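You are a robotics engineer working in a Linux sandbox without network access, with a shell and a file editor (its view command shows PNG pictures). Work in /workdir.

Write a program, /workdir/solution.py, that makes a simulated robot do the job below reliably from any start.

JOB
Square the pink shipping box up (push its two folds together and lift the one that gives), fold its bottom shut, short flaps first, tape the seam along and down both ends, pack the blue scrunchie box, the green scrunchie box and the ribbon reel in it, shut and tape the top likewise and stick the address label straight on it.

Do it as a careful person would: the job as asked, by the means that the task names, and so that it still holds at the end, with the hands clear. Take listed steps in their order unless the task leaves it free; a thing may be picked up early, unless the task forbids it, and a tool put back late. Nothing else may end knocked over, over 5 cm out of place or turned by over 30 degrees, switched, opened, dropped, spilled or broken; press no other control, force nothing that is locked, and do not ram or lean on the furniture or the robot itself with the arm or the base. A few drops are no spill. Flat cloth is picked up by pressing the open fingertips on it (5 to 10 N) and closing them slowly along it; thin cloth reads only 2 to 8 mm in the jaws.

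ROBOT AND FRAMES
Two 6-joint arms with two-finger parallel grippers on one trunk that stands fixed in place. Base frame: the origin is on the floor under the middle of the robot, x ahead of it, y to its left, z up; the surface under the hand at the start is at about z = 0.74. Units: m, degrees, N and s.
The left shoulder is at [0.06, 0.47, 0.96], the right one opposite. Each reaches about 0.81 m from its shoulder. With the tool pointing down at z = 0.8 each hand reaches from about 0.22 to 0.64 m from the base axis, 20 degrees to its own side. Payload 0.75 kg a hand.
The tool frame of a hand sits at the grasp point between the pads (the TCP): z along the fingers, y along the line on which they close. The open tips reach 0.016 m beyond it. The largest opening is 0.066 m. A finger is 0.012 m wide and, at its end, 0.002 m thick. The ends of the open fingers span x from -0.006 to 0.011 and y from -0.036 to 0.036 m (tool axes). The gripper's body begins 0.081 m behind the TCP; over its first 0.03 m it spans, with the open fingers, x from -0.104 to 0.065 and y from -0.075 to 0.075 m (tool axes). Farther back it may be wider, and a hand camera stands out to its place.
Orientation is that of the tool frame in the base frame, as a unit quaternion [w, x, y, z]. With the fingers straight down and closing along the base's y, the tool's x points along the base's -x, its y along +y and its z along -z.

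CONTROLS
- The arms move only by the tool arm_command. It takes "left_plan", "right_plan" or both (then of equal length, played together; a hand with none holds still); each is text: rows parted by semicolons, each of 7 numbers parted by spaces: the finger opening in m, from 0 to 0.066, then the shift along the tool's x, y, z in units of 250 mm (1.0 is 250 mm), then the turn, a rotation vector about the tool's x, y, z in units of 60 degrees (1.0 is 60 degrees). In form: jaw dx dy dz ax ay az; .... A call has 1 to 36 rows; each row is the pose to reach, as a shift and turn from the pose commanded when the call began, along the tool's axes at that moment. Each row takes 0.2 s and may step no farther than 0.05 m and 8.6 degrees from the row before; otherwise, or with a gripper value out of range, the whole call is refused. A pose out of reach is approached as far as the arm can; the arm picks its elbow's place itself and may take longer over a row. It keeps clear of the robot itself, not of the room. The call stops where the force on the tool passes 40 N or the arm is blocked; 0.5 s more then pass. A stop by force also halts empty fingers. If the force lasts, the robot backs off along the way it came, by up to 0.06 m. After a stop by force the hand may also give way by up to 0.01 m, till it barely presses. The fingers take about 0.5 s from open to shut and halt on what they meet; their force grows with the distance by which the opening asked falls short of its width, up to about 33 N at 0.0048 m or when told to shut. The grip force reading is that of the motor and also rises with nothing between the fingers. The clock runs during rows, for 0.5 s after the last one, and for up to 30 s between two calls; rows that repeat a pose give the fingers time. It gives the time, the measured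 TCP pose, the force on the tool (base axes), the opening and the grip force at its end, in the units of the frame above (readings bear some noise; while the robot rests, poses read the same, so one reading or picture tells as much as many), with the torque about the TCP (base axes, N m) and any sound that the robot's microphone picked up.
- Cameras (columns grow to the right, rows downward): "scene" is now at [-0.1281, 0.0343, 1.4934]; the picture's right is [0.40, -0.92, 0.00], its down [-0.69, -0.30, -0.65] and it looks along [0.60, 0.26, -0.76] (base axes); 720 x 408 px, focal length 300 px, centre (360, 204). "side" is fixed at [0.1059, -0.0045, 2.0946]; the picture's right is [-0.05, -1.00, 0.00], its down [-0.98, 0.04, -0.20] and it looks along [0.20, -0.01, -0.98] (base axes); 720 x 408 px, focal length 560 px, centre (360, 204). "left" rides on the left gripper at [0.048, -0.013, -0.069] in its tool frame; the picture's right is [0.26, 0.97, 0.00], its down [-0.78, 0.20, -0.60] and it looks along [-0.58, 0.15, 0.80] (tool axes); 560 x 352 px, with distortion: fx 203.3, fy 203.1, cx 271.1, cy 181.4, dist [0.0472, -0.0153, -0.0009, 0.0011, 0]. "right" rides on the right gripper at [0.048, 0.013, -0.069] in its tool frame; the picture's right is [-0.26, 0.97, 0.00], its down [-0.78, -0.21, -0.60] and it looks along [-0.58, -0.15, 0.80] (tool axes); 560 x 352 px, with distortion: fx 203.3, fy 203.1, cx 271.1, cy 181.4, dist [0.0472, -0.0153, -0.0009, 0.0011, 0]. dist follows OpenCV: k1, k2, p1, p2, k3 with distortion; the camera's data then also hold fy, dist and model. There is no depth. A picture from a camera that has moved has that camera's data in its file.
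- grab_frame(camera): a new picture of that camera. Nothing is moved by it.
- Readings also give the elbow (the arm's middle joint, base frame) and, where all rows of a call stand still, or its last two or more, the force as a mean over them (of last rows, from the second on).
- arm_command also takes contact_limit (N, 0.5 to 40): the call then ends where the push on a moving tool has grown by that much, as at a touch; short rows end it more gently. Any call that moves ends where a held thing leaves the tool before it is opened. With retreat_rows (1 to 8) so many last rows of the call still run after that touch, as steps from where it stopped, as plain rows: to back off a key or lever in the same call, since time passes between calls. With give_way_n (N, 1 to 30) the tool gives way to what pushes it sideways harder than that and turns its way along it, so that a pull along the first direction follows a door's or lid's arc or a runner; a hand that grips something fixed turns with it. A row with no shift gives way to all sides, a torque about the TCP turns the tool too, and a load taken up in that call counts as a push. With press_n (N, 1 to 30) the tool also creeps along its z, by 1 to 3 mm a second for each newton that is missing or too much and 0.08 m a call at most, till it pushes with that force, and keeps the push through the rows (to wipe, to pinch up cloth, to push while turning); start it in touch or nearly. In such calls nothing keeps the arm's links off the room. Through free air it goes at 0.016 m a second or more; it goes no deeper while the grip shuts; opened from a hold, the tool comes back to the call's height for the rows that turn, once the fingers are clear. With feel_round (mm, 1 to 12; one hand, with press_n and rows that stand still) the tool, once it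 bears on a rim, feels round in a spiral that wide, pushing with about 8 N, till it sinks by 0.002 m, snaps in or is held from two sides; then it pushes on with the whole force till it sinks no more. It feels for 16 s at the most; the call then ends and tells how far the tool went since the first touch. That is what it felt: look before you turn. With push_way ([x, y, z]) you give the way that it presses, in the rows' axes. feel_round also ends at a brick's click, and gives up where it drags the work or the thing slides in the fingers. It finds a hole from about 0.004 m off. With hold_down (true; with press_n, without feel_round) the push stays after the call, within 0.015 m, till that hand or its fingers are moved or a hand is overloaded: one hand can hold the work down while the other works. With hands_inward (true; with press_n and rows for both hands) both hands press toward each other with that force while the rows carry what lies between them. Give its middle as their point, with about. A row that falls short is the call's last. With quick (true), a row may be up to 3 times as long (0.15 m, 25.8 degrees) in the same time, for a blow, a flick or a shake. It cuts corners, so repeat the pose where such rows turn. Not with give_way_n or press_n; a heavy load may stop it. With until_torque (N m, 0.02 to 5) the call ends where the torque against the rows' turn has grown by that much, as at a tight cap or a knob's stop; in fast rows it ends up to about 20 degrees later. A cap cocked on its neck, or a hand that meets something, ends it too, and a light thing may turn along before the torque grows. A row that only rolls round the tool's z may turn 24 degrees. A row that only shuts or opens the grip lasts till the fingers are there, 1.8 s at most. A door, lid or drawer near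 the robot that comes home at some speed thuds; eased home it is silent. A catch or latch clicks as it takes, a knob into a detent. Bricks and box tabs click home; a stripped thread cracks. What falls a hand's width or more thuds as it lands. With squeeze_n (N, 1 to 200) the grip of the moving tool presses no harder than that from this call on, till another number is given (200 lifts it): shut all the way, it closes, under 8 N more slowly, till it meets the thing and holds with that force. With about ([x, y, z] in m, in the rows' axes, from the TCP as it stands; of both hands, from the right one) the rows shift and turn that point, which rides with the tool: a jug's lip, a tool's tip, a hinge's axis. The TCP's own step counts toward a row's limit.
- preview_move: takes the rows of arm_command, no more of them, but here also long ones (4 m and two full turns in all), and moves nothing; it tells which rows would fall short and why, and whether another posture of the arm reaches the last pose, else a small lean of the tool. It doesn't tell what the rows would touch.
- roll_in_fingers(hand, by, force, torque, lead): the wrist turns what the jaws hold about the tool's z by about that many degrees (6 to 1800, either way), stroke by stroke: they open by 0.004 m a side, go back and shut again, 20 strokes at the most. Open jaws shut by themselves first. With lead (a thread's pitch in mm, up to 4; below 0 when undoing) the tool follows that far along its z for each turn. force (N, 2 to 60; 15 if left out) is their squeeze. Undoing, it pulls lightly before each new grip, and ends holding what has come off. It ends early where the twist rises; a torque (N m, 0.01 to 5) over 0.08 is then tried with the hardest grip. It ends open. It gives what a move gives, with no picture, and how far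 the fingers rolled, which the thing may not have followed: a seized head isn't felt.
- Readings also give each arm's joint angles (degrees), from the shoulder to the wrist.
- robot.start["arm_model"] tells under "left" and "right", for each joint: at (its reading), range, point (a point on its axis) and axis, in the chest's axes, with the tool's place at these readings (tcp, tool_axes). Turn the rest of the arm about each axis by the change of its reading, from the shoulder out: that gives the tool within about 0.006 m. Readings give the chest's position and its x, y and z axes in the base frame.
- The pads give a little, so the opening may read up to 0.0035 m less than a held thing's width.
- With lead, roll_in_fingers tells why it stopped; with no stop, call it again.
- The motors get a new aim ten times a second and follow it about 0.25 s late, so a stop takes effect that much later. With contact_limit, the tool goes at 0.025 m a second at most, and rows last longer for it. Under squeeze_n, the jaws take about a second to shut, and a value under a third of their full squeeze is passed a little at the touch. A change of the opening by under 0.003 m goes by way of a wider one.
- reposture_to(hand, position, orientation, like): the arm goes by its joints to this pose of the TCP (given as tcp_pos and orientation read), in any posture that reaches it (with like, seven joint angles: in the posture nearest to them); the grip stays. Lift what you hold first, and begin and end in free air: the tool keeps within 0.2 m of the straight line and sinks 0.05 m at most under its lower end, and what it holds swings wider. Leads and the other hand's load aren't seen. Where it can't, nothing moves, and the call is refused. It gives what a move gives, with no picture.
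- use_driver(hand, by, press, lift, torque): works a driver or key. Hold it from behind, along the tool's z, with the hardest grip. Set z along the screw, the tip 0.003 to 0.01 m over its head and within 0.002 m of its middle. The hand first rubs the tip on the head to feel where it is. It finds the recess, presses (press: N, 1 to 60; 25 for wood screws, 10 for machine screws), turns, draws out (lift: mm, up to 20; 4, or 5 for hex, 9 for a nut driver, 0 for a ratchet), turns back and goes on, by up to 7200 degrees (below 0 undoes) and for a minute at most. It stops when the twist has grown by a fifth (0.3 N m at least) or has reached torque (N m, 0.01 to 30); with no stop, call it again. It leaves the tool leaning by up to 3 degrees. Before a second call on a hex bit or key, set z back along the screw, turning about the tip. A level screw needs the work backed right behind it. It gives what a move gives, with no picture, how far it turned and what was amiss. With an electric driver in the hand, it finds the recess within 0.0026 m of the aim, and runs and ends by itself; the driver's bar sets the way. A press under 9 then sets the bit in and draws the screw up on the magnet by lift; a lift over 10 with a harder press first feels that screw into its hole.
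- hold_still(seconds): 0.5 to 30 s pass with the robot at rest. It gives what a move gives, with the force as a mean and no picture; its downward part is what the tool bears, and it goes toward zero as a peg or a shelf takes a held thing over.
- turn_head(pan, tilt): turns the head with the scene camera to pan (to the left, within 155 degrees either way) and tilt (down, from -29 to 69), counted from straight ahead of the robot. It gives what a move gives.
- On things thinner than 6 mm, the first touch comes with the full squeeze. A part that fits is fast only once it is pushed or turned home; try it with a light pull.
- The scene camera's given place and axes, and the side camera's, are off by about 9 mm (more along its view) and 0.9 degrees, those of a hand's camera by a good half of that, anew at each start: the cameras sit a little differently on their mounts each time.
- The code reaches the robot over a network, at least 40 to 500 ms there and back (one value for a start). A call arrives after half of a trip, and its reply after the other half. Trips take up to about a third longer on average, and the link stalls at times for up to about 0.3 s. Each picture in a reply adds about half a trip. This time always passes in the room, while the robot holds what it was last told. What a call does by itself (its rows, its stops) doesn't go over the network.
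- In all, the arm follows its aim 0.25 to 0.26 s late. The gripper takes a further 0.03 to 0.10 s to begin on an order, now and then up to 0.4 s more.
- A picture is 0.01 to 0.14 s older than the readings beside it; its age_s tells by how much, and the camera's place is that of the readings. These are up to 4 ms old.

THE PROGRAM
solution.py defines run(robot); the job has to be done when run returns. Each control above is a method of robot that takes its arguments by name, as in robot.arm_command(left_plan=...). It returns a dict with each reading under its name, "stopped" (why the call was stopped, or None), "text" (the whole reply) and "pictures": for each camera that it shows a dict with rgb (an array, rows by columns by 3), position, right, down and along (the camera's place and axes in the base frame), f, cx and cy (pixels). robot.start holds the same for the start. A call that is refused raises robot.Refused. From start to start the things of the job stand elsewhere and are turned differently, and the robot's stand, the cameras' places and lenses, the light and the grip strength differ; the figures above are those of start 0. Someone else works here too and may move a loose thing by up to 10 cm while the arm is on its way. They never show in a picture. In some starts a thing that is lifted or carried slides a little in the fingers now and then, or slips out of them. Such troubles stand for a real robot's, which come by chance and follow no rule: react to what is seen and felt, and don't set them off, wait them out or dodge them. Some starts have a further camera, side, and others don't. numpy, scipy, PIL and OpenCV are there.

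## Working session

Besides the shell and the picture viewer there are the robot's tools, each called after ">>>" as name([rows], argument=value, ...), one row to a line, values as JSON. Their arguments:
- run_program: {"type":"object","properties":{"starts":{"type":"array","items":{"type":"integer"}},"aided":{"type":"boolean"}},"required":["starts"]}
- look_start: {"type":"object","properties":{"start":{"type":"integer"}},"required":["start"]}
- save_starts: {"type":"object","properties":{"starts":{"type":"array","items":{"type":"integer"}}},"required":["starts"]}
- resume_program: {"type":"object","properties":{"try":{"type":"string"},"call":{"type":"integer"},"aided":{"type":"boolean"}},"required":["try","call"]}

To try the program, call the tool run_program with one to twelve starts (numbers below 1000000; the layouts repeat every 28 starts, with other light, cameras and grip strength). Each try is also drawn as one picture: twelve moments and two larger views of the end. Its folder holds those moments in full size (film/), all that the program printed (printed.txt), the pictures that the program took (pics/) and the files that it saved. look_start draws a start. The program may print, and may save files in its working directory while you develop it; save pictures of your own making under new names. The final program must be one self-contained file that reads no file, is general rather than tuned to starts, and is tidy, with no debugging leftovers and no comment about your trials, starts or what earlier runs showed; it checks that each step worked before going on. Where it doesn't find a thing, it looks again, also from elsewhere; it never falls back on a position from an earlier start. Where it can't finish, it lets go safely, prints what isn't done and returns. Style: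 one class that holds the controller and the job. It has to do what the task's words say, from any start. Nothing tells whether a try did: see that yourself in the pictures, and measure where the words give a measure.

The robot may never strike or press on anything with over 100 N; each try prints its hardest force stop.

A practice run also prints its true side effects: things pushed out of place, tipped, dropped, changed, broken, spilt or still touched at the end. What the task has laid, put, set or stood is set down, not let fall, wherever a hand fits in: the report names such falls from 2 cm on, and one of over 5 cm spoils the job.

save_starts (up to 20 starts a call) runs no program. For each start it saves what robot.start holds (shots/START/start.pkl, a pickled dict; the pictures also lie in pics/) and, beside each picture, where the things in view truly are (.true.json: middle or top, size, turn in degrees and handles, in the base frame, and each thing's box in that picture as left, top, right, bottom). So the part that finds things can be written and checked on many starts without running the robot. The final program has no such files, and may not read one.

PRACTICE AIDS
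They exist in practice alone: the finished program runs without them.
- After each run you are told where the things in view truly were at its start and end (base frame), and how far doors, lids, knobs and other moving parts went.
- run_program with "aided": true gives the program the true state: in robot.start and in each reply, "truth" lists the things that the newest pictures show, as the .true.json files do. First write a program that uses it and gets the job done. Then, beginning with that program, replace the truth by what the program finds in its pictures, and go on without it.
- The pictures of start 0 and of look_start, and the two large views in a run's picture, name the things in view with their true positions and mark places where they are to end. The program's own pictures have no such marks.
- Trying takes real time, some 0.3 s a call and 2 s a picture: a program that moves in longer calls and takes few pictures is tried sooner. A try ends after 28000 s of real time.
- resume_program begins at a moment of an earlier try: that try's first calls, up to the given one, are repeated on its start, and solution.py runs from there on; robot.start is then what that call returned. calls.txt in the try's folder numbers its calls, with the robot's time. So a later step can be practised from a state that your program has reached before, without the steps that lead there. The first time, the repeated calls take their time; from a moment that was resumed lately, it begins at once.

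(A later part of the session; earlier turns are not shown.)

```bash
cd /workdir/dev
cat v12.py | head -40; cat layouts.py | head -30
```

```text
from v0 import *
from layouts import things
exec(open('p2_ctl.py').read()+open('p3_look.py').read()+open('p4_items.py').read()+open('p5_open.py').read())
exec(open('v11.py').read().split('\n',3)[3].split("if __name__")[0])
ims=[]
for i in range(28):
    s=setup(i); im,add=top(s,i); add((210,210,210)); moves=[]; t=time.time()
    def rem(name,hand,g,spot,end): moves.append(name[0]+hand[0]+'%d/%d/%d'%(g[1][0],g[2],end[2])); s.put_on_map(name,spot)
    def sl(h,g): moves.append('S%d'%len(h)); s.put_on_map('flat box',g)
    s.remove=rem; s.slide_flat=sl; s.clear_table(); s.place_flat(); g=s.things['flat box']
    print(i,' '.join(moves),[n[0] for n in ITEMS if s.in_the_way(n,s.things[n])],'%.0f'%(max(-99,1e3*s.room_to_open(g))),'%.2f %.2f %.0f'%tuple(g),'%.0fs'%(time.time()-t),end=' | ')
    add(); ims.append(im)
tile(ims,5)
import json,glob,numpy as np,cv2
def things(i):
    out={}
    for f in glob.glob('/workdir/shots/%d/pics/*.true.json'%i):
        d=json.load(open(f)); d=d if isinstance(d,list) else d.get('things',d)
        for t in d:
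            k=t['name']+(str(t['centre']) if t['name']=='scrunchie box' else '')
            out[k]=t
    return list(out.values())
if __name__=='__main__':
    S=330; tiles=[]
    for i in range(28):
        im=np.full((int(0.75*S),int(1.15*S),3),255,np.uint8)
        px=lambda p:(int((0.45-p[1])*S),int((0.9-p[0])*S))
        def rect(c,sz,yaw,col):
            e=np.array([np.cos(np.radians(yaw)),np.sin(np.radians(yaw))]);n=np.array([-e[1],e[0]])
            P=[np.array(c[:2])+a*e*sz[0]/2+b*n*sz[1]/2 for a,b in((1,1),(1,-1),(-1,-1),(-1,1))]
            cv2.polylines(im,[np.array([px(p) for p in P])],True,col,1,cv2.LINE_AA)
        for x in(0.2,0.4,0.6,0.8): cv2.line(im,px((x,1)),px((x,-1)),(225,225,225))
        for y in(-.6,-.4,-0.2,0,0.2,.4): cv2.line(im,px((0,y)),px((1,y)),(225,225,225) if y else (150,150,150))
        for t in things(i):
            n=t['name']
            if n=='pink shipping box':
                e=np.array([np.cos(np.radians(t['yaw'])),np.sin(np.radians(t['yaw']))])
                rect(np.array(t['centre'][:2])+0.075*e,(0.36,0.246),t['yaw'],(200,0,255))
            elif 'size' in t and 'centre' in t and 'yaw' in t:
                col={'scrunchie box':(0,150,0),'ribbon reel':(150,0,100),'red tape gun':(0,0,255),'address label':(255,0,0)}.get(n,(80,80,80))
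                rect(t['centre'],t['size'],t['yaw'],col)
        cv2.putText(im,str(i),(3,15),0,0.55,(0,0,0),2); cv2.rectangle(im,(0,0),im.shape[1::-1],(0,0,0),2)
        tiles.append(im)
```

```bash
cd /workdir/dev; wc -l p*.py dbg.py dry.py lab.py; cat p8_pack.py; cat p9_job.py
```

```text
   186 p0_head.py
   372 p1_see.py
   289 p2_ctl.py
   152 p3_look.py
   110 p4_items.py
   172 p5_open.py
   163 p6_box.py
   133 p7_tape.py
   136 p8_pack.py
    31 p9_job.py
   146 dbg.py
    38 dry.py
    33 lab.py
  1961 total

    # ------------------------------------------------------------------ packing and labelling

    def in_box(self, name):
        """Looks into the box; true if the item is there."""
        c, e, n = self.frame()
        self.bring(left=(c - 0.02 * e - 0.02 * n + 0.13 * UP, tool(0.3 * e - UP, x=-n)))
        spots = [c + along * e + across * n - 0.05 * UP for along, across in product(np.arange(-0.1, 0.1, 0.004), np.arange(-0.07, 0.07, 0.004))]
        area = self.look("left").share(THINGS[name][4][0][0], np.array(spots)).sum() * 0.004**2
        self.note("area %.1f" % (1e4 * area))
        return area > 0.0005

    def pack(self, name, attempt):
        """Sets an item into the box: the scrunchie boxes side by side, the reel on them between the short flaps."""
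        if attempt and self.in_box(name):
            return
        self.park("left")
        self.survey(name)
        grips = self.item_grips("left", name, self.things[name], [PACKING], -0.005)
        if not grips:
            plan = self.plan_removal(name, 0.054)
            if plan:
                self.remove(name, *plan)
            raise Failed(f"the {name} lies where it cannot be taken for packing")
        self.take_item("left", name, grips[0][1])
        along, across, floor, tilt = {"blue box": (0.04, 0.011, 0.748, 15), "green box": (-0.028, 0.011, 0.748, -7), "reel": (0, 0.025, 0.782, 4)}[name]

        def poses():
            c, e, n = self.frame()
            (p, R), (_, steep) = (self.item_grip(name, c + along * e + across * n, self.box[2] - 90, PACKING, angle) for angle in (tilt, tilt + 15))
            p = p + (floor - TABLE + 0.0007 * abs(tilt)) * UP
            return (vec(*p[:2], 0.97), steep), (vec(*p[:2], 0.9), R), (p + 0.02 * UP, R), (p, R)

        self.bring(left=poses()[0])
        self.see_standing()
        high, inside, low, down = poses()
        self.carry("left", name, 0.02, [high, inside], speed=0.06)
        self.learn("left")
        self.carry("left", name, 0.02, [low, down], speed=0.04)
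        self.note("down")
        self.grip("left", 0.061)
        self.carried["left"] = None
        self.go(left=[inside, high], speed=0.08)
        if not self.in_box(name):
            raise Failed(f"the {name} is not in the box")
        self.items_note()

    def label_grip(self, place, ahead, over=0.002, twist=0.0):
        """Pose of the left hand with its tips this far ahead of the label's middle."""
        R = tool(cos(12) * heading(place[2] + twist) - sin(12) * UP, x=heading(place[2] + twist - 90))
        return vec(*place[:2], 0.816 + over) + ahead * heading(place[2]) - R @ TIP, R

    def take_label(self, attempt):
        """Pinches the label's free edge and twists it off its feeder."""
        self.survey("label")
        seen = self.things["label"]
        self.jaw["left"] = 0.02
        self.bring(left=(vec(*seen[:2], 0.9) - 0.085 * heading(seen[2]), tool(0.2 * heading(seen[2]) - UP, x=-heading(seen[2]))))
        if not self.confirm("label", self.look("left")):
            raise Failed("the label is no longer where it was")
        self.err("label")
        place = self.things["label"]
        room = {way: min(self.fits("left", [self.label_grip(place, -0.016, twist=twist) for twist in (0, 25 * way)], True, ignore=["label"]), 0.012)
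                for way in (1, -1)}
        ways = sorted(room, key=room.get, reverse=True)
        self.bring(left=self.label_grip(place, -0.07, 0.03), raised=True)
        self.go(left=[self.label_grip(place, -0.05)], speed=0.08)
        self.learn("left")
        self.go(left=[self.label_grip(place, -0.016)], speed=0.05)
        self.grip("left", 0)
        for twist in [24 * way for way in ways if room[way] > 0 or way == ways[0]]:
            self.go(left=[self.label_grip(place, -0.016, twist=twist)], turn=8)
            self.label_note("twisted %d" % twist)
            self.go(left=[self.label_grip(place, -0.016, 0.022, twist)], speed=0.03)
            self.label_note("lifted")
            if self.short("left")[2] > -0.008:
                self.go(left=[self.label_grip(place, -0.05, 0.035, twist), self.label_grip(place, -0.08, 0.07)], speed=0.05)
                return twist
            self.go(left=[self.label_grip(place, -0.016, twist=twist), self.label_grip(place, -0.016)], speed=0.03, turn=15)
        self.go(left=[(None, None, 0.02)] * 2 + [self.label_grip(place, -0.06)], speed=0.05)
        raise Failed("the label does not come off its feeder")

    def see_label(self, view, middle, yaw, droop):
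        """Measures a label that is near this place and hangs down ahead by about droop degrees.
        Gives its middle and its yaw, or None."""
        def sheet(x):
            return [x[:3] + label((0, 0, 0))[0] * (1, 1, 0) @ (rz(x[3]) @ ry(x[4])).T + 0.0003 * CORNERS[:, 2:] * UP]

        fits = [fit([(view, white, sheet)], (*middle, yaw + turn, droop), (0.008, 0.008, 0.003, 10, droop + 1), (20, 12, 6, 3, 2)) for turn in (0, -15, 15)]
        x, _, agree = max(fits, key=lambda result: result[2][0])
        self.label_note("seen %s %s %.2f" % (f3(x[:3]), f1(x[3:]), agree[0]))
        return (x[:3], x[3]) if agree[0] > 0.3 else None

    def stick_label(self, attempt):
        """Lays the label square on the near flap and presses it down."""
        twist = self.take_label(attempt)
        self.save("l")
        self.see_standing()
        c, e, n = self.frame()
        middle = c - 0.033 * n + 0.003 * UP
        slip, aside = -0.6 * twist, 0.0

        def pose(over, pitch):
            R = tool(cos(pitch) * heading(self.box[2] - slip) - sin(pitch) * UP, y=-UP)
            return middle - 0.016 * e - aside * n + over * UP - R @ TIP, R

        self.bring(left=pose(0.05, 15), raised=True)
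        self.jaw["right"] = OPEN
        self.bring(right=(middle + 0.085 * e + 0.1 * UP, tool(-0.15 * e - UP, x=e)))
        seen = self.see_label(self.look("right"), middle + 0.042 * UP, self.box[2], 15)
        if not seen:
            raise Failed("the label is not in the fingers")
        slip += seen[1] - self.box[2]
        aside = (seen[0] - self.tip("left") - 0.016 * heading(seen[1])) @ n
        self.go(left=[pose(0.04, 20), pose(0.022, 30), pose(0.006, 35)], speed=0.03)
        self.label_note("laid")
        flat = tool(-0.5 * e - UP, x=e)

        def press(along, across=0.0):
            p = middle + along * e + across * n + 0.002 * UP - flat @ TIP
            return [(p + 0.012 * UP, flat, None, FREE), (p,), (p, None, None, -8 * UP)]

        self.jaw["right"] = 0.04
        self.go(right=[(press(0.02)[0][0] + 0.03 * UP, flat), *press(0.02)], speed=0.06)
        self.label_note("pressed")
        self.grip("left", 0.008)
        p, R = self.aim("left")
        self.go(left=[(p + 0.002 * UP - 0.04 * R[:, 2],), (p + 0.06 * UP - 0.08 * R[:, 2],)], speed=0.03)
        self.label_note("let go")
        self.go(right=[press(0.02)[0], *press(0), press(0)[0], *press(-0.02), press(-0.02)[0]], speed=0.06)
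        self.go(right=[(middle + 0.085 * e + 0.1 * UP, tool(-0.15 * e - UP, x=e), OPEN)])
        self.labelled = True
        seen = self.see_label(self.look("right"), middle, self.box[2], 0)
        self.park(*HANDS)
        if not seen or abs(seen[1] - self.box[2]) > 8:
            print("The label does not sit straight on the box.")

    # ------------------------------------------------------------------ the job

    def persist(self, step, hands=HANDS, tries=4):
        """Runs a step; where it fails, backs the hands off and tries again."""
        for attempt in range(tries):
            try:
                return step(attempt)
            except Failed as trouble:
                print(f"Try {attempt + 1}: {trouble}.")
                self.withdraw(*hands)
                if attempt == tries - 1:
                    raise

    def steps(self):
        return [("measuring the table", self.calibrate), ("opening the box", self.open_flat), ("standing it up", self.stand_up),
                ("squaring it", self.square), ("shutting its bottom", self.shut), ("taping its bottom", self.tape),
                ("turning it over", self.turn_over), *((f"packing the {name}", partial(self.pack, name)) for name in ITEMS),
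                ("shutting its top", self.shut), ("taping its top", self.tape), ("labelling it", self.stick_label)]

    def work(self):
        self.last = self.robot.turn_head(pan=-5, tilt=52)
        self.park(*HANDS)
        steps = self.steps()
        for done, (_, step) in enumerate(steps):
            try:
                self.persist(step)
            except (Failed, self.robot.Refused) as trouble:
                print(f"Stopped, as {trouble}. Not done: {', '.join(name for name, _ in steps[done:])}.")
                return
        print("The box is packed, taped and labelled.")
```

```bash
cd /workdir/dev; cat p2_ctl.py
```

```text
class Packer:
    def __init__(self, robot):
        self.robot = robot
        self.last = robot.start
        self.offset = {h: np.zeros(6) for h in HANDS}  # true joint angles less the readings
        self.trim = {h: np.zeros((2, 6)) for h in HANDS}  # learnt lag of each joint, going down and up
        self.way = {h: np.zeros(6) for h in HANDS}  # which way each joint last went, -1 to 1
        self.carried = {h: None for h in HANDS}
        self.jaw = {h: OPEN for h in HANDS}
        self.force = {h: FREE for h in HANDS}  # the push that the tool is to exert
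        self.contact = {h: TIP for h in HANDS}  # where it does so, in the tool frame
        self.joints = {h: self.read_joints(h) for h in HANDS}  # true angles aimed at
        self.sent = {h: self.read_pose(h) for h in HANDS}  # the pose that the robot was told
        self.unsure = set(HANDS)  # hands whose told pose is not exactly known
        self.heard = []
        self.error = {"left": np.zeros(12), "right": np.zeros(12), "scene": np.zeros(6)}  # see View.correct
        self.grey = {}
        self.things = {}  # name: x, y and yaw
        self.walls = {"table": [(0.5, 0, 0, 2, 2, TABLE)], "platform": [(-0.11, 0, 0, 0.6, 2, 0.838)]}  # see gap_to
        self.edges = None  # the table's near x and left y
        self.leaflet = 0.53  # nothing tall stands nearer than this
        self.box = None  # the opened box's middle (x, y), its yaw and the angle between its walls
        self.upright = False
        self.flaps = (0, 0, 0, 0)  # see standing_carton
        self.gun_axes = self.gun_place = None  # the held gun's axes in the tool frame, and where it lay

    # ------------------------------------------------------------------ arm control

    def read_joints(self, hand):
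        """The joint angles as read; the tool's pose gives them with less noise."""
        q = np.delete(np.array(self.last[hand + "_joint angles"], float), 2)
        steady = inverse(hand, *self.read_pose(hand), q)
        return steady if steady is not None and np.abs(steady - q).max() < 0.6 else q

    def read_pose(self, hand):
        w, x, y, z = self.last[hand + "_orientation"]
        return vec(*self.last[hand + "_tcp_pos"]), Rotation.from_quat([x, y, z, w]).as_matrix()

    def here(self, hand):
        """Where the tool truly is."""
        q = self.read_joints(hand)
        p, R = forward(hand, q + self.offset[hand])
        return p + self.read_pose(hand)[0] - forward(hand, q)[0], R

    def aim(self, hand):
        return forward(hand, self.joints[hand])

    def short(self, hand):
        """How far the tool lies off its aim: what it touches pushes it this way."""
        return self.here(hand)[0] - self.aim(hand)[0]

    def tip(self, hand):
        p, R = self.here(hand)
        return p + R @ TIP

    def span(self):
        return np.linalg.norm(self.tip("left") - self.tip("right"))

    def width(self, hand):
        return self.last[hand + "_gripper_width"]

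    def command_for(self, hand, q, way, force):
        """The pose to ask for so that the soft joints come to the true angles q, and push with that force."""
        loads = joint_loads(hand, q, self.carried[hand])
        down, up = self.trim[hand]
        lag = SAG * loads - way * (DRAG + DRAG_PER_LOAD * np.abs(loads)) + (up + down + way * (up - down)) / 2
        asked = q - self.offset[hand] - lag + GIVE * joint_efforts(hand, q, force, self.contact[hand])
        asked[2] = max(asked[2], 14.0)
        return forward(hand, asked)

    def reach(self, hand, p, R, like=None):
        q = inverse(hand, p, R, like)
        if q is None or not within_limits(q - self.offset[hand]):
            raise Unreachable(f"the {hand} hand cannot reach {np.round(p, 3)}")
        return q

    def play(self, tracks, **options):
        """Runs tracks (hand: list of true joint angles, opening and push) together. False if the robot stopped."""
        count = max(len(track) for track in tracks.values())
        state = {h: (self.sent[h], self.joints[h], self.way[h]) for h in tracks}
        rows = []
        for k in range(count):
            goal, parts = {}, 1
            for hand, track in tracks.items():
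                q, jaw, force = track[min(k, len(track) - 1)]
                pose, before, way = state[hand][:3]
                way = np.clip(way + 6 * (q - before) / DRAG, -1, 1)
                goal[hand] = (self.command_for(hand, q, way, force), q, way, jaw, force)
                parts = max(parts, np.linalg.norm(goal[hand][0][0] - pose[0]) / 0.048,
                            np.linalg.norm(turn_of(pose[1].T @ goal[hand][0][1])) / 8.4)
            parts = int(np.ceil(parts))
            for i in range(1, parts + 1):
                rows.append({h: (blend(state[h][0], goal[h][0], i / parts), *goal[h][1:]) for h in tracks})
            state = goal
        calls = int(np.ceil(len(rows) / 36))
        for k in range(calls):
            if not self.send(rows[k * len(rows) // calls:(k + 1) * len(rows) // calls], options):
                return False
        return True

    def send(self, rows, options):
        plans = {}
        for hand in rows[0]:
            p0, R0 = self.sent[hand]
            numbers = [(jaw, *(R0.T @ (p - p0) / 0.25), *(turn_of(R0.T @ R) / 60))
                       for (p, R), _, _, jaw, _ in (row[hand] for row in rows)]
            plans[hand + "_plan"] = "; ".join(" ".join(f"{x:.5f}" for x in row) for row in numbers)
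        self.last = self.robot.arm_command(**plans, **options)
        for hand in rows[0]:
            self.sent[hand], self.joints[hand], self.way[hand], self.jaw[hand], self.force[hand] = rows[-1][hand]
        self.heard += re.findall(r"\w+", " ".join(re.findall(r"heard:(.*)", self.last["text"])))
        astray = [h for h in rows[0] if np.linalg.norm(self.short(h)) > 0.008 and f"{h} hand out of reach" in self.last["text"]]
        for hand in rows[0] if self.last["stopped"] else astray:
            self.joints[hand] = self.read_joints(hand) + self.offset[hand]
            self.way[hand], self.force[hand] = np.zeros(6), FREE
            self.sent[hand] = self.read_pose(hand)
            self.unsure.add(hand)
        return not self.last["stopped"] and not astray

    def lines(self, ways, speed, turn):
        """Tracks for straight lines through (position, axes, opening, push); None or left out means unchanged."""
        now = {h: (*self.aim(h), self.jaw[h], self.force[h]) for h in ways}
        q = {h: self.joints[h] for h in ways}
        tracks = {h: [] for h in ways}
        for k in range(max(len(way) for way in ways.values())):
            goal, steps = {}, 1
            for hand, way in ways.items():
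                given = (*(way[k] if k < len(way) else ()), None, None, None, None)
                goal[hand] = tuple(old if new is None else new for old, new in zip(now[hand], given))
                steps = max(steps, np.linalg.norm(goal[hand][0] - now[hand][0]) / (0.2 * speed),
                            np.linalg.norm(goal[hand][3] - now[hand][3]) / 4,
                            np.linalg.norm(turn_of(now[hand][1].T @ goal[hand][1])) / (0.2 * turn))
            steps = int(np.ceil(steps - 1e-6))
            for hand in ways:
                for i in range(1, steps + 1):
                    q[hand] = self.reach(hand, *blend(now[hand], goal[hand], i / steps), q[hand])
                    tracks[hand].append((q[hand], goal[hand][2], now[hand][3] + i / steps * (goal[hand][3] - now[hand][3])))
            now = goal
        return tracks

    def go(self, left=None, right=None, speed=0.15, turn=36, **options):
        ways = {h: w if isinstance(w, list) else [w] for h, w in zip(HANDS, (left, right)) if w}
        return self.play(self.lines(ways, speed, turn), **options)

    def both(self, pairs, **options):
        return self.go(left=[pair[0] for pair in pairs], right=[pair[1] for pair in pairs], **options)

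    def move(self, hand, p=None, R=None, jaw=None, **options):
        return self.go(**{hand: (p, R, jaw)}, **options)

    def shift(self, hand, by, **options):
        return self.go(**{hand: (self.aim(hand)[0] + by, None, None, FREE)}, **options)

    def grip(self, hand, jaw, **options):
        return self.play({hand: [(self.joints[hand], jaw, self.force[hand])] * 2}, **options)

    def clasp(self, hand, thinnest, thickest):
        """Shuts the fingers; true if they hold something of the right width."""
        self.grip(hand, 0)
        if not thinnest < self.width(hand) < thickest:
            self.grip(hand, 0)
        return thinnest < self.width(hand) < thickest

    def carry(self, hand, name, thinnest, way, **options):
        if not self.go(**{hand: way}, **options) or self.width(hand) < thinnest:
            raise Failed(f"the {name} did not stay in the {hand} hand, or it met something")

    def learn(self, *hands):
        """After a move through free air: takes what each joint still lags into its trim."""
        for hand in hands:
            error = np.clip(self.read_joints(hand) + self.offset[hand] - self.joints[hand], -0.6, 0.6)
            self.trim[hand][0] += 0.6 * error * (self.way[hand] < -0.9)
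            self.trim[hand][1] += 0.6 * error * (self.way[hand] > 0.9)

    def wait(self, seconds):
        self.last = self.robot.hold_still(seconds=seconds)

    def jump(self, hand, q):
        """Lets the robot go to these joint angles by itself, which also makes the told pose known."""
        way = np.clip(6 * (q - self.joints[hand]) / DRAG, -1, 1)
        pose = self.command_for(hand, q, way, FREE)
        x, y, z, w = Rotation.from_matrix(pose[1]).as_quat()
        try:
            self.last = self.robot.reposture_to(hand=hand, position=pose[0].tolist(),
                                                orientation=[float(v) for v in (w, x, y, z)],
                                                like=np.insert(q - self.offset[hand], 2, 0).tolist())
        except self.robot.Refused:
            return False
        self.sent[hand], self.joints[hand], self.way[hand], self.force[hand] = pose, q, way, FREE
        self.unsure.discard(hand)
        return True

    # ------------------------------------------------------------------ ways through the room

    def room(self, hand, p, R, jaw=None, ignore=()):
        """How far the hand in this pose keeps from everything."""
        points = p + hand_points(hand, self.jaw[hand] if jaw is None else jaw) @ R.T
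        if self.carried[hand]:
            points = np.vstack([points, p + self.carried[hand][2] @ R.T])
        x, y, z = points.T
        gaps = [gap_to(wall, points) for name, walls in self.walls.items() if name not in ignore for wall in walls]
        return float(np.min([*gaps, np.max([0.8 * (self.leaflet - x) + 0.5 * (z - TABLE), y - 0.06, z - 1.01], axis=0)]))

    def fits(self, hand, poses, raised=False, jaw=None, ignore=(), stretch=0.58):
        """The least room along these poses; below 0 also where the arm cannot follow them with ease."""
        try:
            q, least = self.posture(hand, *poses[0][:2], raised), 1.0
            for p, R, *_ in poses:
                before, q = q, self.reach(hand, p, R, q)
                far = np.linalg.norm(p - 0.2 * R[:, 2] - SHOULDER[hand])
                if far > stretch or np.abs(q - before).max() > 100 or not within_limits(q, 7) or abs(q[4]) < 6:
                    return -1.0
                least = min(least, self.room(hand, p, R, jaw, ignore))
            return least
        except Unreachable:
            return -1.0

    def posture(self, hand, p, R, raised=False):
        """Joint angles for a pose, with the wrist bent down or raised."""
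        return self.reach(hand, p, R, vec(0, 0, 0, 0, -1e6 if raised else 1e6, 0))

    def sweep(self, hand, *postures):
        """The track through these joint angles with all joints turning evenly."""
        track, start = [], self.joints[hand]
        for q in postures:
            steps = int(np.ceil((np.abs(q - start) / (4.5, 4.5, 4.5, 7, 7, 8)).max() - 0.01))
            track += [(start + (q - start) * (i + 1) / steps, self.jaw[hand], FREE) for i in range(steps)]
            start = q
        return track or [(start, self.jaw[hand], FREE)]

    def route(self, hand, goal):
        """A track to the joint angles goal that keeps clear of everything, rising on the way as far as needed."""
        ends = [(*forward(hand, q), q) for q in (self.joints[hand], goal)]
        rooms = [self.room(hand, p, R) for p, R, _ in ends]
        options = []
        for rise, inward, roll_first in product(np.arange(0, 0.29, 0.04), (0, 0.5), (0, 0.5, -0.5)):
            level = min(p[2] for p, _, _ in ends) + rise
            over = [inverse(hand, p + max(level - p[2], 0) * (UP + inward * unit((SHOULDER[hand] - p) * (1, 1, 0))), R, q)
                    for p, R, q in ends]
            if any(q is None or not within_limits(q - self.offset[hand]) for q in over):
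                continue
            middle = over[0] + (over[1] - over[0]) * (0.5 + roll_first * vec(0, 0, 0, 1, -1, 0))
            track = self.sweep(hand, over[0], middle, over[1], goal)
            spare = 1.0
            for q, *_ in track:
                p, R = forward(hand, q)
                needed = min(0.025, *(room + 0.3 * np.linalg.norm(p - end[0]) for room, end in zip(rooms, ends)))
                spare = min(spare, self.room(hand, p, R) - needed)
            if spare > -0.003:
                return track
            options.append((spare, len(options), track))
        return max(options)[2] if options else self.sweep(hand, goal)

    def travel(self, **goals):
        """Takes hands through free air to these joint angles."""
        for attempt in range(3):
            for hand in self.unsure & set(goals):
                self.jump(hand, self.read_joints(hand) + self.offset[hand] - vec(0, 1, 0, 0, 0, 0))
            self.play({hand: self.route(hand, q) for hand, q in goals.items()})
            off = {hand: np.abs(self.read_joints(hand) + self.offset[hand] - q) for hand, q in goals.items()}
            for hand in goals:
                if np.linalg.norm(self.short(hand)) < 0.01 and hand not in self.unsure and off[hand].max() > 25:
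                    self.jump(hand, goals[hand])
            if all(np.linalg.norm(self.here(hand)[0] - forward(hand, q)[0]) < 0.012 for hand, q in goals.items()):
                return self.learn(*goals)
            self.unsure.update(goals)
        raise Failed("an arm does not get where it is sent")

    def bring(self, left=None, right=None, raised=False):
        """Takes hands through free air to these poses."""
        self.travel(**{hand: self.posture(hand, *pose[:2], raised) for hand, pose in zip(HANDS, (left, right)) if pose})

    def park(self, *hands):
        """Takes hands out of the scene camera's view of the table."""
        self.travel(**{h: self.posture(h, vec(0.27, -0.39 * MIRROR[h] - 0.02, 1.08), tool(-UP, x=vec(-1, 0, 0))) for h in hands})


    def withdraw(self, *hands):
        """Lets go, backs hands away from whatever they touch, and parks them."""
        for hand in hands:
            if 0.0008 < self.width(hand) and self.jaw[hand] == 0:
                self.grip(hand, min(self.width(hand) + 0.016, OPEN))
            self.carried[hand] = None
            p, R = self.aim(hand)
            for away in (0.04 * UP - 0.05 * R[:, 2], -0.05 * R[:, 2]):
                if self.room(hand, p, R) < 0.03 and inverse(hand, p + away, R) is not None:
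                    self.shift(hand, away, speed=0.08)
                    break
        self.park(*hands)
```

```bash
cd /workdir/dev; cat p3_look.py p7_tape.py
```

```text
    # ------------------------------------------------------------------ looking

    def look(self, camera):
        picture = self.robot.grab_frame(camera=camera)["pictures"][camera]
        view = View(camera, picture, None if camera == "scene" else self.read_joints(camera))
        view.correct(self.error[camera])
        if camera not in self.grey:
            self.grey[camera] = np.median(view.table_grey(), axis=0)
        view.grey = self.grey[camera]
        return view

    def put_on_map(self, name, place):
        self.things[name], self.walls[name] = place, footprint(name, place)
        for x, y, yaw, length, width, _ in self.walls[name] if name in (*ITEMS, "flat box") else ():
            corners = brick(x, y, yaw, length, width, 0)
            self.leaflet = max(self.leaflet, corners[corners[:, 1] < -0.02, 0].max(initial=0) + 0.005)

    def find(self, name, view):
        """Searches a view for a thing, and notes its place."""
        layers, region, yaws, least, parts = THINGS[name]
        guess, score = view.search(layers, region, yaws)
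        if score >= least:
            reaches = (4, 3, 2) if view.name == "scene" else (12, 6, 3, 2)
            self.put_on_map(name, fit([(view, *part) for part in parts], guess, (0.008, 0.008, 6), reaches)[0])
        return score >= least

    def confirm(self, name, view):
        """Measures a thing from near by, where it was last seen or wherever the view shows it."""
        for attempt in range(2):
            place, doubt, agree = fit([(view, *part) for part in THINGS[name][4]], self.things[name], (0.01, 0.01, 6), (16, 8, 4, 2))
            if agree.mean() > 0.25 and doubt[:2].max() < 0.002 and (name == "reel" or doubt[2] < 2):
                self.put_on_map(name, place)
                return True
            if attempt or not self.find(name, view):
                return False

    def survey(self, *names, hands=HANDS):
        """Finds things with the scene camera; for what that misses, the hands' cameras look from above."""
        view = self.look("scene")
        missing = [name for name in names if not self.find(name, view)]
        if missing:
            self.park(*hands)
            view = self.look("scene")
            missing = [name for name in missing if not self.find(name, view)]
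        for hand, x, y in (("left", 0.28, 0.2), ("left", 0.42, 0.1), ("right", 0.28, -0.15), ("right", 0.42, -0.4)):
            if missing and hand in hands:
                self.bring(**{hand: (vec(x, y, 1.04), tool(-UP, x=vec(-1, 0, 0)))})
                near = self.look(hand)
                missing = [name for name in missing if not self.find(name, near)]
                self.park(hand)
        if missing:
            raise Failed("cannot find the " + " and the ".join(missing))
        return view

    def viewpoints(self, hand, target, count):
        """Postures, as unlike each other as may be, from which the hand's camera sees the flat box."""
        options = []
        for tilt, way, far, roll in product((8, 25, 42, 55), range(0, 360, 30), (0.24, 0.32, 0.4), range(0, 360, 30)):
            along = sin(tilt) * heading(way) - cos(tilt) * UP
            R = tool(along, x=heading(roll)) @ ry(10)
            p = target - far * along - R @ vec(0.048, 0, -0.069)
            q = inverse(hand, p, R)
            if (q is not None and 0.86 < p[2] < 1.12 and abs(q[3]) < 95 and 20 < q[4] < 112 and abs(q[5]) < 150
                    and 28 < q[2] < 130 and p[0] > 0.24 and MIRROR[hand] * p[1] < 0.12 and self.room(hand, p, R) > 0.06):
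                options.append(q)
        options = np.array(options)
        chosen = [options[np.argmin(options[:, 5])]]
        while len(chosen) < count:
            apart = np.linalg.norm((options[:, None] - chosen) * (2, 2, 1.5, 1, 1.3, 0.7), axis=2).min(1)
            chosen.append(options[np.argmax(apart)])
        return sorted(chosen, key=lambda q: q[5])

    def calibrate(self, attempt):
        """Works out how far the joints and cameras are off, from pictures of the flat box and the fingertips."""
        self.jaw.update(dict.fromkeys(HANDS, OPEN))
        self.take_stock()
        views = [self.look("scene")]
        before = self.things["flat box"]
        for hand in HANDS:
            for q in self.viewpoints(hand, vec(*before[:2], TABLE), 7):
                self.travel(**{hand: q})
                views.append(self.look(hand))
            self.park(hand)
            own = [view for view in views if view.name == hand]
            self.grey[hand] = np.median(np.vstack([view.table_grey() for view in own]), axis=0)
            for view in own:
                view.grey = self.grey[hand]
        self.survey("flat box")
        if np.abs((self.things["flat box"] - before) / (0.003, 0.003, 0.8)).max() > 1:
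            raise Failed("the flat box was moved while the cameras measured it")
        part = {"left": slice(3, 15), "right": slice(15, 27), "scene": slice(27, 33)}

        def cameras(x):
            for view in views:
                view.correct(x[part[view.name]])

        def tips(view):
            return lambda x: fingertips(*forward(view.name, view.joints + x[part[view.name]][:6]))

        terms = [(view, *THINGS["flat box"][4][0]) for view in views] + [(view, dark, tips(view)) for view in views[1:]]
        arm = (1.2, 0.7, 0.7, 3, 1.3, 1.3, 4, 4, 9, 0.5, 0.5, 0.5)
        x, _, agree = fit(terms, (*before, *np.zeros(30)), (0.012, 0.012, 1.5, *arm, *arm, 6, 6, 10, 0.6, 0.6, 0.6),
                          (36, 28, 20, 12, 6, 3, 2), cameras)
        if min(np.median(agree[1:8]), np.median(agree[8:15])) < 0.35:
            raise Failed("the cameras' pictures of the flat box do not agree")
        self.error = {camera: x[numbers] for camera, numbers in part.items()}
        for hand in HANDS:
            self.joints[hand] = self.joints[hand] + self.error[hand][:6] - self.offset[hand]
            self.offset[hand] = self.error[hand][:6]
        self.take_stock()

    def take_stock(self):
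        """Maps the table and all that lies on it."""
        view = self.survey(*THINGS)
        self.edges = view.table_edges()
        self.walls["dresser"] = [(0.76, self.edges[1] + 0.43, 0, 0.8, 0.8, 0.865), (0.84, self.edges[1] + 0.46, 0, 0.8, 0.8, 1.33)]

    def see_box(self, shape, guess, spread, cameras=("scene",)):
        """Fits the opened box, given by its place and further numbers; searches round the guess if it is not there."""
        views = [self.look(camera) for camera in cameras]
        best = None
        for shift in sorted(product((0, -1, 1), repeat=3), key=lambda s: np.abs(s).sum()):
            start = vec(*guess)
            start[:3] += np.multiply(shift, (0.06, 0.06, 22))
            x, _, agree = fit([(view, pink, shape) for view in views], start, spread, (12, 8, 5, 3, 2))
            if best is None or agree.mean() > best[1]:
                best = x, agree.mean()
            if best[1] > 0.6:
                break
        if best[1] < 0.3:
            raise Failed("the box does not look as it should")
        return best[0]

    def set_box(self, place):
        self.box = vec(*place)
        tall = self.rim() + FLAP * cos(min(self.flaps)) + 0.003
        self.walls["box"] = [(*place[:3], LONG + 2 * CARD + SHORT * abs(cos(place[3])), SHORT * sin(place[3]) + 2 * CARD, tall)]

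    def see_standing(self, *cameras, doubt=1.0):
        """Measures the standing box; gives how far it lies from where it was thought to be."""
        was = self.box
        self.set_box(self.see_box(lambda place: standing_carton(place, self.upright, self.flaps), was,
                                  doubt * vec(0.01, 0.01, 3, 2), cameras or ("scene",)))
        return np.linalg.norm((self.box - was)[:3] * (1, 1, 0.002))

    def rim(self):
        """The height of the standing box's long upper creases."""
        return 0.838 if self.upright else 0.912

    def frame(self):
        """The standing box's middle at the height of its rim, and its long and short axes."""
        return vec(*self.box[:2], self.rim()), heading(self.box[2]), heading(self.box[2] + 90)

    # ------------------------------------------------------------------ taping

    def gun_grip_at(self, place):
        """Pose of the right hand on the handle of a gun that lies at this place."""
        u = heading(place[2])
        return vec(*place[:2], 0) + rz(place[2]) @ GUN_GRIP, tool(cos(55) * u - sin(55) * UP, x=-u)

    def take_gun(self, attempt):
        if attempt:
            self.survey("gun", hands=["right"])
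        seen = self.things["gun"]
        p, R = self.gun_grip_at(seen)
        self.jaw["right"] = 0.05
        self.bring(right=(p - 0.06 * R[:, 2] + 0.06 * UP, R @ ry(-10)), raised=True)
        if not self.confirm("gun", self.look("right")) or np.linalg.norm(self.things["gun"][:2] - seen[:2]) > 0.02:
            raise Failed("the tape gun is no longer where it was")
        self.err("gun")
        place = self.things["gun"]
        p, R = self.gun_grip_at(place)
        self.move("right", p - 0.045 * R[:, 2], R, speed=0.1)
        self.learn("right")
        if not self.move("right", p, speed=0.06) or not self.clasp("right", 0.019, 0.025):
            raise Failed("the fingers missed the tape gun's handle")
        self.gun_place, self.gun_axes = place, R.T @ rz(place[2]) @ ry(3)
        body = np.vstack([*gun_handle((0, 0, 0)), gun_roll((0, 0, 0))[0][::3], ROLLER + 0.027 * UP, ROLLER - 0.027 * UP])
        self.carried["right"] = 0.3, self.gun_axes @ vec(0.07, 0.015, 0), (body - GUN_GRIP) @ self.gun_axes.T
        self.contact["right"] = self.gun_axes @ (ROLLER - GUN_GRIP)
        del self.walls["gun"]
        self.carry("right", "tape gun", 0.015, [(p + 0.02 * UP,), (p + 0.12 * UP, R @ ry(-20))], speed=0.08)

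    def return_gun(self):
        p, R = self.gun_grip_at(self.gun_place)
        self.bring(right=(p + 0.12 * UP, R @ ry(-20)), raised=True)
        self.go(right=[(p + 0.02 * UP, R), (p + 0.001 * UP,)], speed=0.06)
        self.carried["right"], self.contact["right"] = None, TIP
        self.grip("right", 0.05)
        self.go(right=[(p - 0.05 * R[:, 2],), (p - 0.06 * R[:, 2] + 0.1 * UP, R @ ry(-15))])
        self.put_on_map("gun", self.gun_place)

    def gun_pose(self, along, height, lean, against=0.0, down=0.0):
        """Way point of the right hand that has the roller's middle this far along the seam and over the flaps,
        and pushes with it along the seam and down. The gun is turned off square only as far as the arm needs."""
        c, e, n = self.frame()
        square = np.column_stack([sin(lean) * e - cos(lean) * UP, cos(lean) * e + sin(lean) * UP, -n]) @ self.gun_axes.T
        for turn in range(10):
            R = rz(-turn * np.sign(along)) @ square
            p = c + along * e + (0.003 + height) * UP - R @ self.contact["right"]
            q = inverse("right", p, R, vec(0, 0, 0, 0, -1e6, 0))
            if q is not None and q[2] > 28 and q[3] > 0 and within_limits(q - self.offset["right"], 2):
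                break
        return p, R, None, against * e - down * UP

    def see_held_gun(self):
        """Measures how the gun sits in the hand."""
        view, (p, R) = self.look("scene"), self.here("right")

        def placed(points, slip):
            return p + slip[3:] + (points - GUN_GRIP + vec(slip[1], 0, slip[2])) @ (R @ self.gun_axes @ ry(slip[0])).T

        terms = [(view, hue, lambda slip, shape=shape: [placed(shape((0, 0, 0))[0], slip)]) for hue, shape in THINGS["gun"][4]]
        slip, _, agree = fit(terms, np.zeros(6), (4, 0.004, 0.003, 0.003, 0.003, 0.003), (10, 6, 3, 2))
        self.gun_note(slip, agree, placed)
        if agree.mean() > 0.3:
            self.contact["right"] = (placed(ROLLER, slip) - p) @ R
            self.gun_axes = self.gun_axes @ ry(slip[0])

    def roll(self, *spots, speed=0.035):
        """Takes the roller through these spots (see gun_pose); gives how often tape was heard to come off."""
        self.heard = []
        self.carry("right", "tape gun", 0.015, [self.gun_pose(*spot) for spot in spots], speed=speed, turn=15)
        self.roll_note()
        return self.heard.count("rip")

    def lay_tape(self, attempt):
        """With the left hand holding the flaps: rolls tape up the right end, along the seam and down the left end."""
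        wall, top, push = END + 0.009, 0.009, 9 + 2 * attempt
        self.bring(right=self.gun_pose(END + 0.03, 0.055, 7), raised=True)
        self.see_held_gun()
        self.go(left=(None, None, None, -22 * UP))
        self.see_standing()
        self.save("t%d" % self.upright)
        self.roll((wall + 0.022, 0.03, 7), (wall + 0.016, -0.05, 7), speed=0.08)
        self.learn("right")
        self.roll((wall, -0.05, 7), (wall, -0.05, 7, -push))
        self.roll((wall, -0.002, 7, -push))
        self.roll((END + 0.004, 0.016, 8), (END - 0.008, 0.015, 10), (END - 0.01, top, 13, 0, 9), (0.024, top, 20, 0, 9))
        c, e, n = self.frame()
        slant = tool(0.65 * e - 0.55 * n - 0.52 * UP, x=-UP)
        spot = c - 0.05 * e + 0.056 * n + 0.003 * UP - slant @ TIP
        self.shift("left", 0.04 * UP)
        self.go(left=[(spot + 0.035 * UP, slant, 0.0)])
        self.go(left=[(spot + 0.012 * UP,), (spot,), (spot, None, None, -20 * UP)], speed=0.05)
        self.see_standing()
        self.roll((-0.05, top, 24, 0, 9), (-END + 0.01, top, 40, 0, 8), (-END - 0.012, top, 42, 0, 4), (-END - 0.03, 0.002, 45))
        self.roll((-END - 0.025, -0.003, 50), (-wall, -0.004, 50), (-wall, -0.004, 50, push))
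        self.roll((-wall, -0.028, 58, push), (-wall, -0.053, 62, push))
        self.roll((-wall, -0.053, 62), (-END - 0.03, -0.05, 52), (-END - 0.04, -0.03, 35), (-END - 0.035, 0.04, 20))
        self.roll((0, 0.06, 20), (0.1, 0.06, 10), speed=0.08)
        self.shift("left", 0.06 * UP)

    def tape_missing(self):
        """The parts of the box on which the cameras see no tape where it should be."""
        c, e, n = self.frame()
        self.jaw.update(dict.fromkeys(HANDS, OPEN))
        self.bring(*[(c - 0.18 * inward + 0.085 * UP, tool(cos(70) * inward - sin(70) * UP, x=-inward)) for inward in (e, -e)])
        views = {hand: self.look(hand) for hand in HANDS}
        self.park(*HANDS)
        self.see_standing()
        c, e, n = self.frame()
        parts = {"seam": (self.look("scene"), [c + along * e + 0.004 * UP for along in np.linspace(-0.09, 0.09, 19)])}
        for hand in HANDS:
            parts[hand + " end"] = views[hand], [c + MIRROR[hand] * END * e - down * UP for down in np.linspace(0.012, 0.032, 5)]
        self.tape_note(parts)
        return [name for name, (view, line) in parts.items()
                if view.share(amber, np.array([[spot + across * n for across in (-0.005, 0, 0.005)] for spot in line])).mean() < 0.8]

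    def tape(self, attempt):
        """Tapes the shut flaps and puts the gun back."""
        if attempt:
            self.see_standing()
            hold, slant = self.seam_hold()
            self.jaw["left"] = OPEN
            self.bring(left=(hold + 0.07 * UP, slant), raised=True)
            self.go(left=[(hold + 0.012 * UP,), (hold,), (hold, None, None, -10 * UP)], speed=0.06)
        self.persist(self.take_gun, ["right"])
        try:
            self.lay_tape(attempt)
        finally:
            self.return_gun()
        missing = self.tape_missing()
        if missing:
            raise Failed("no tape is seen on the " + " and the ".join(missing))
```

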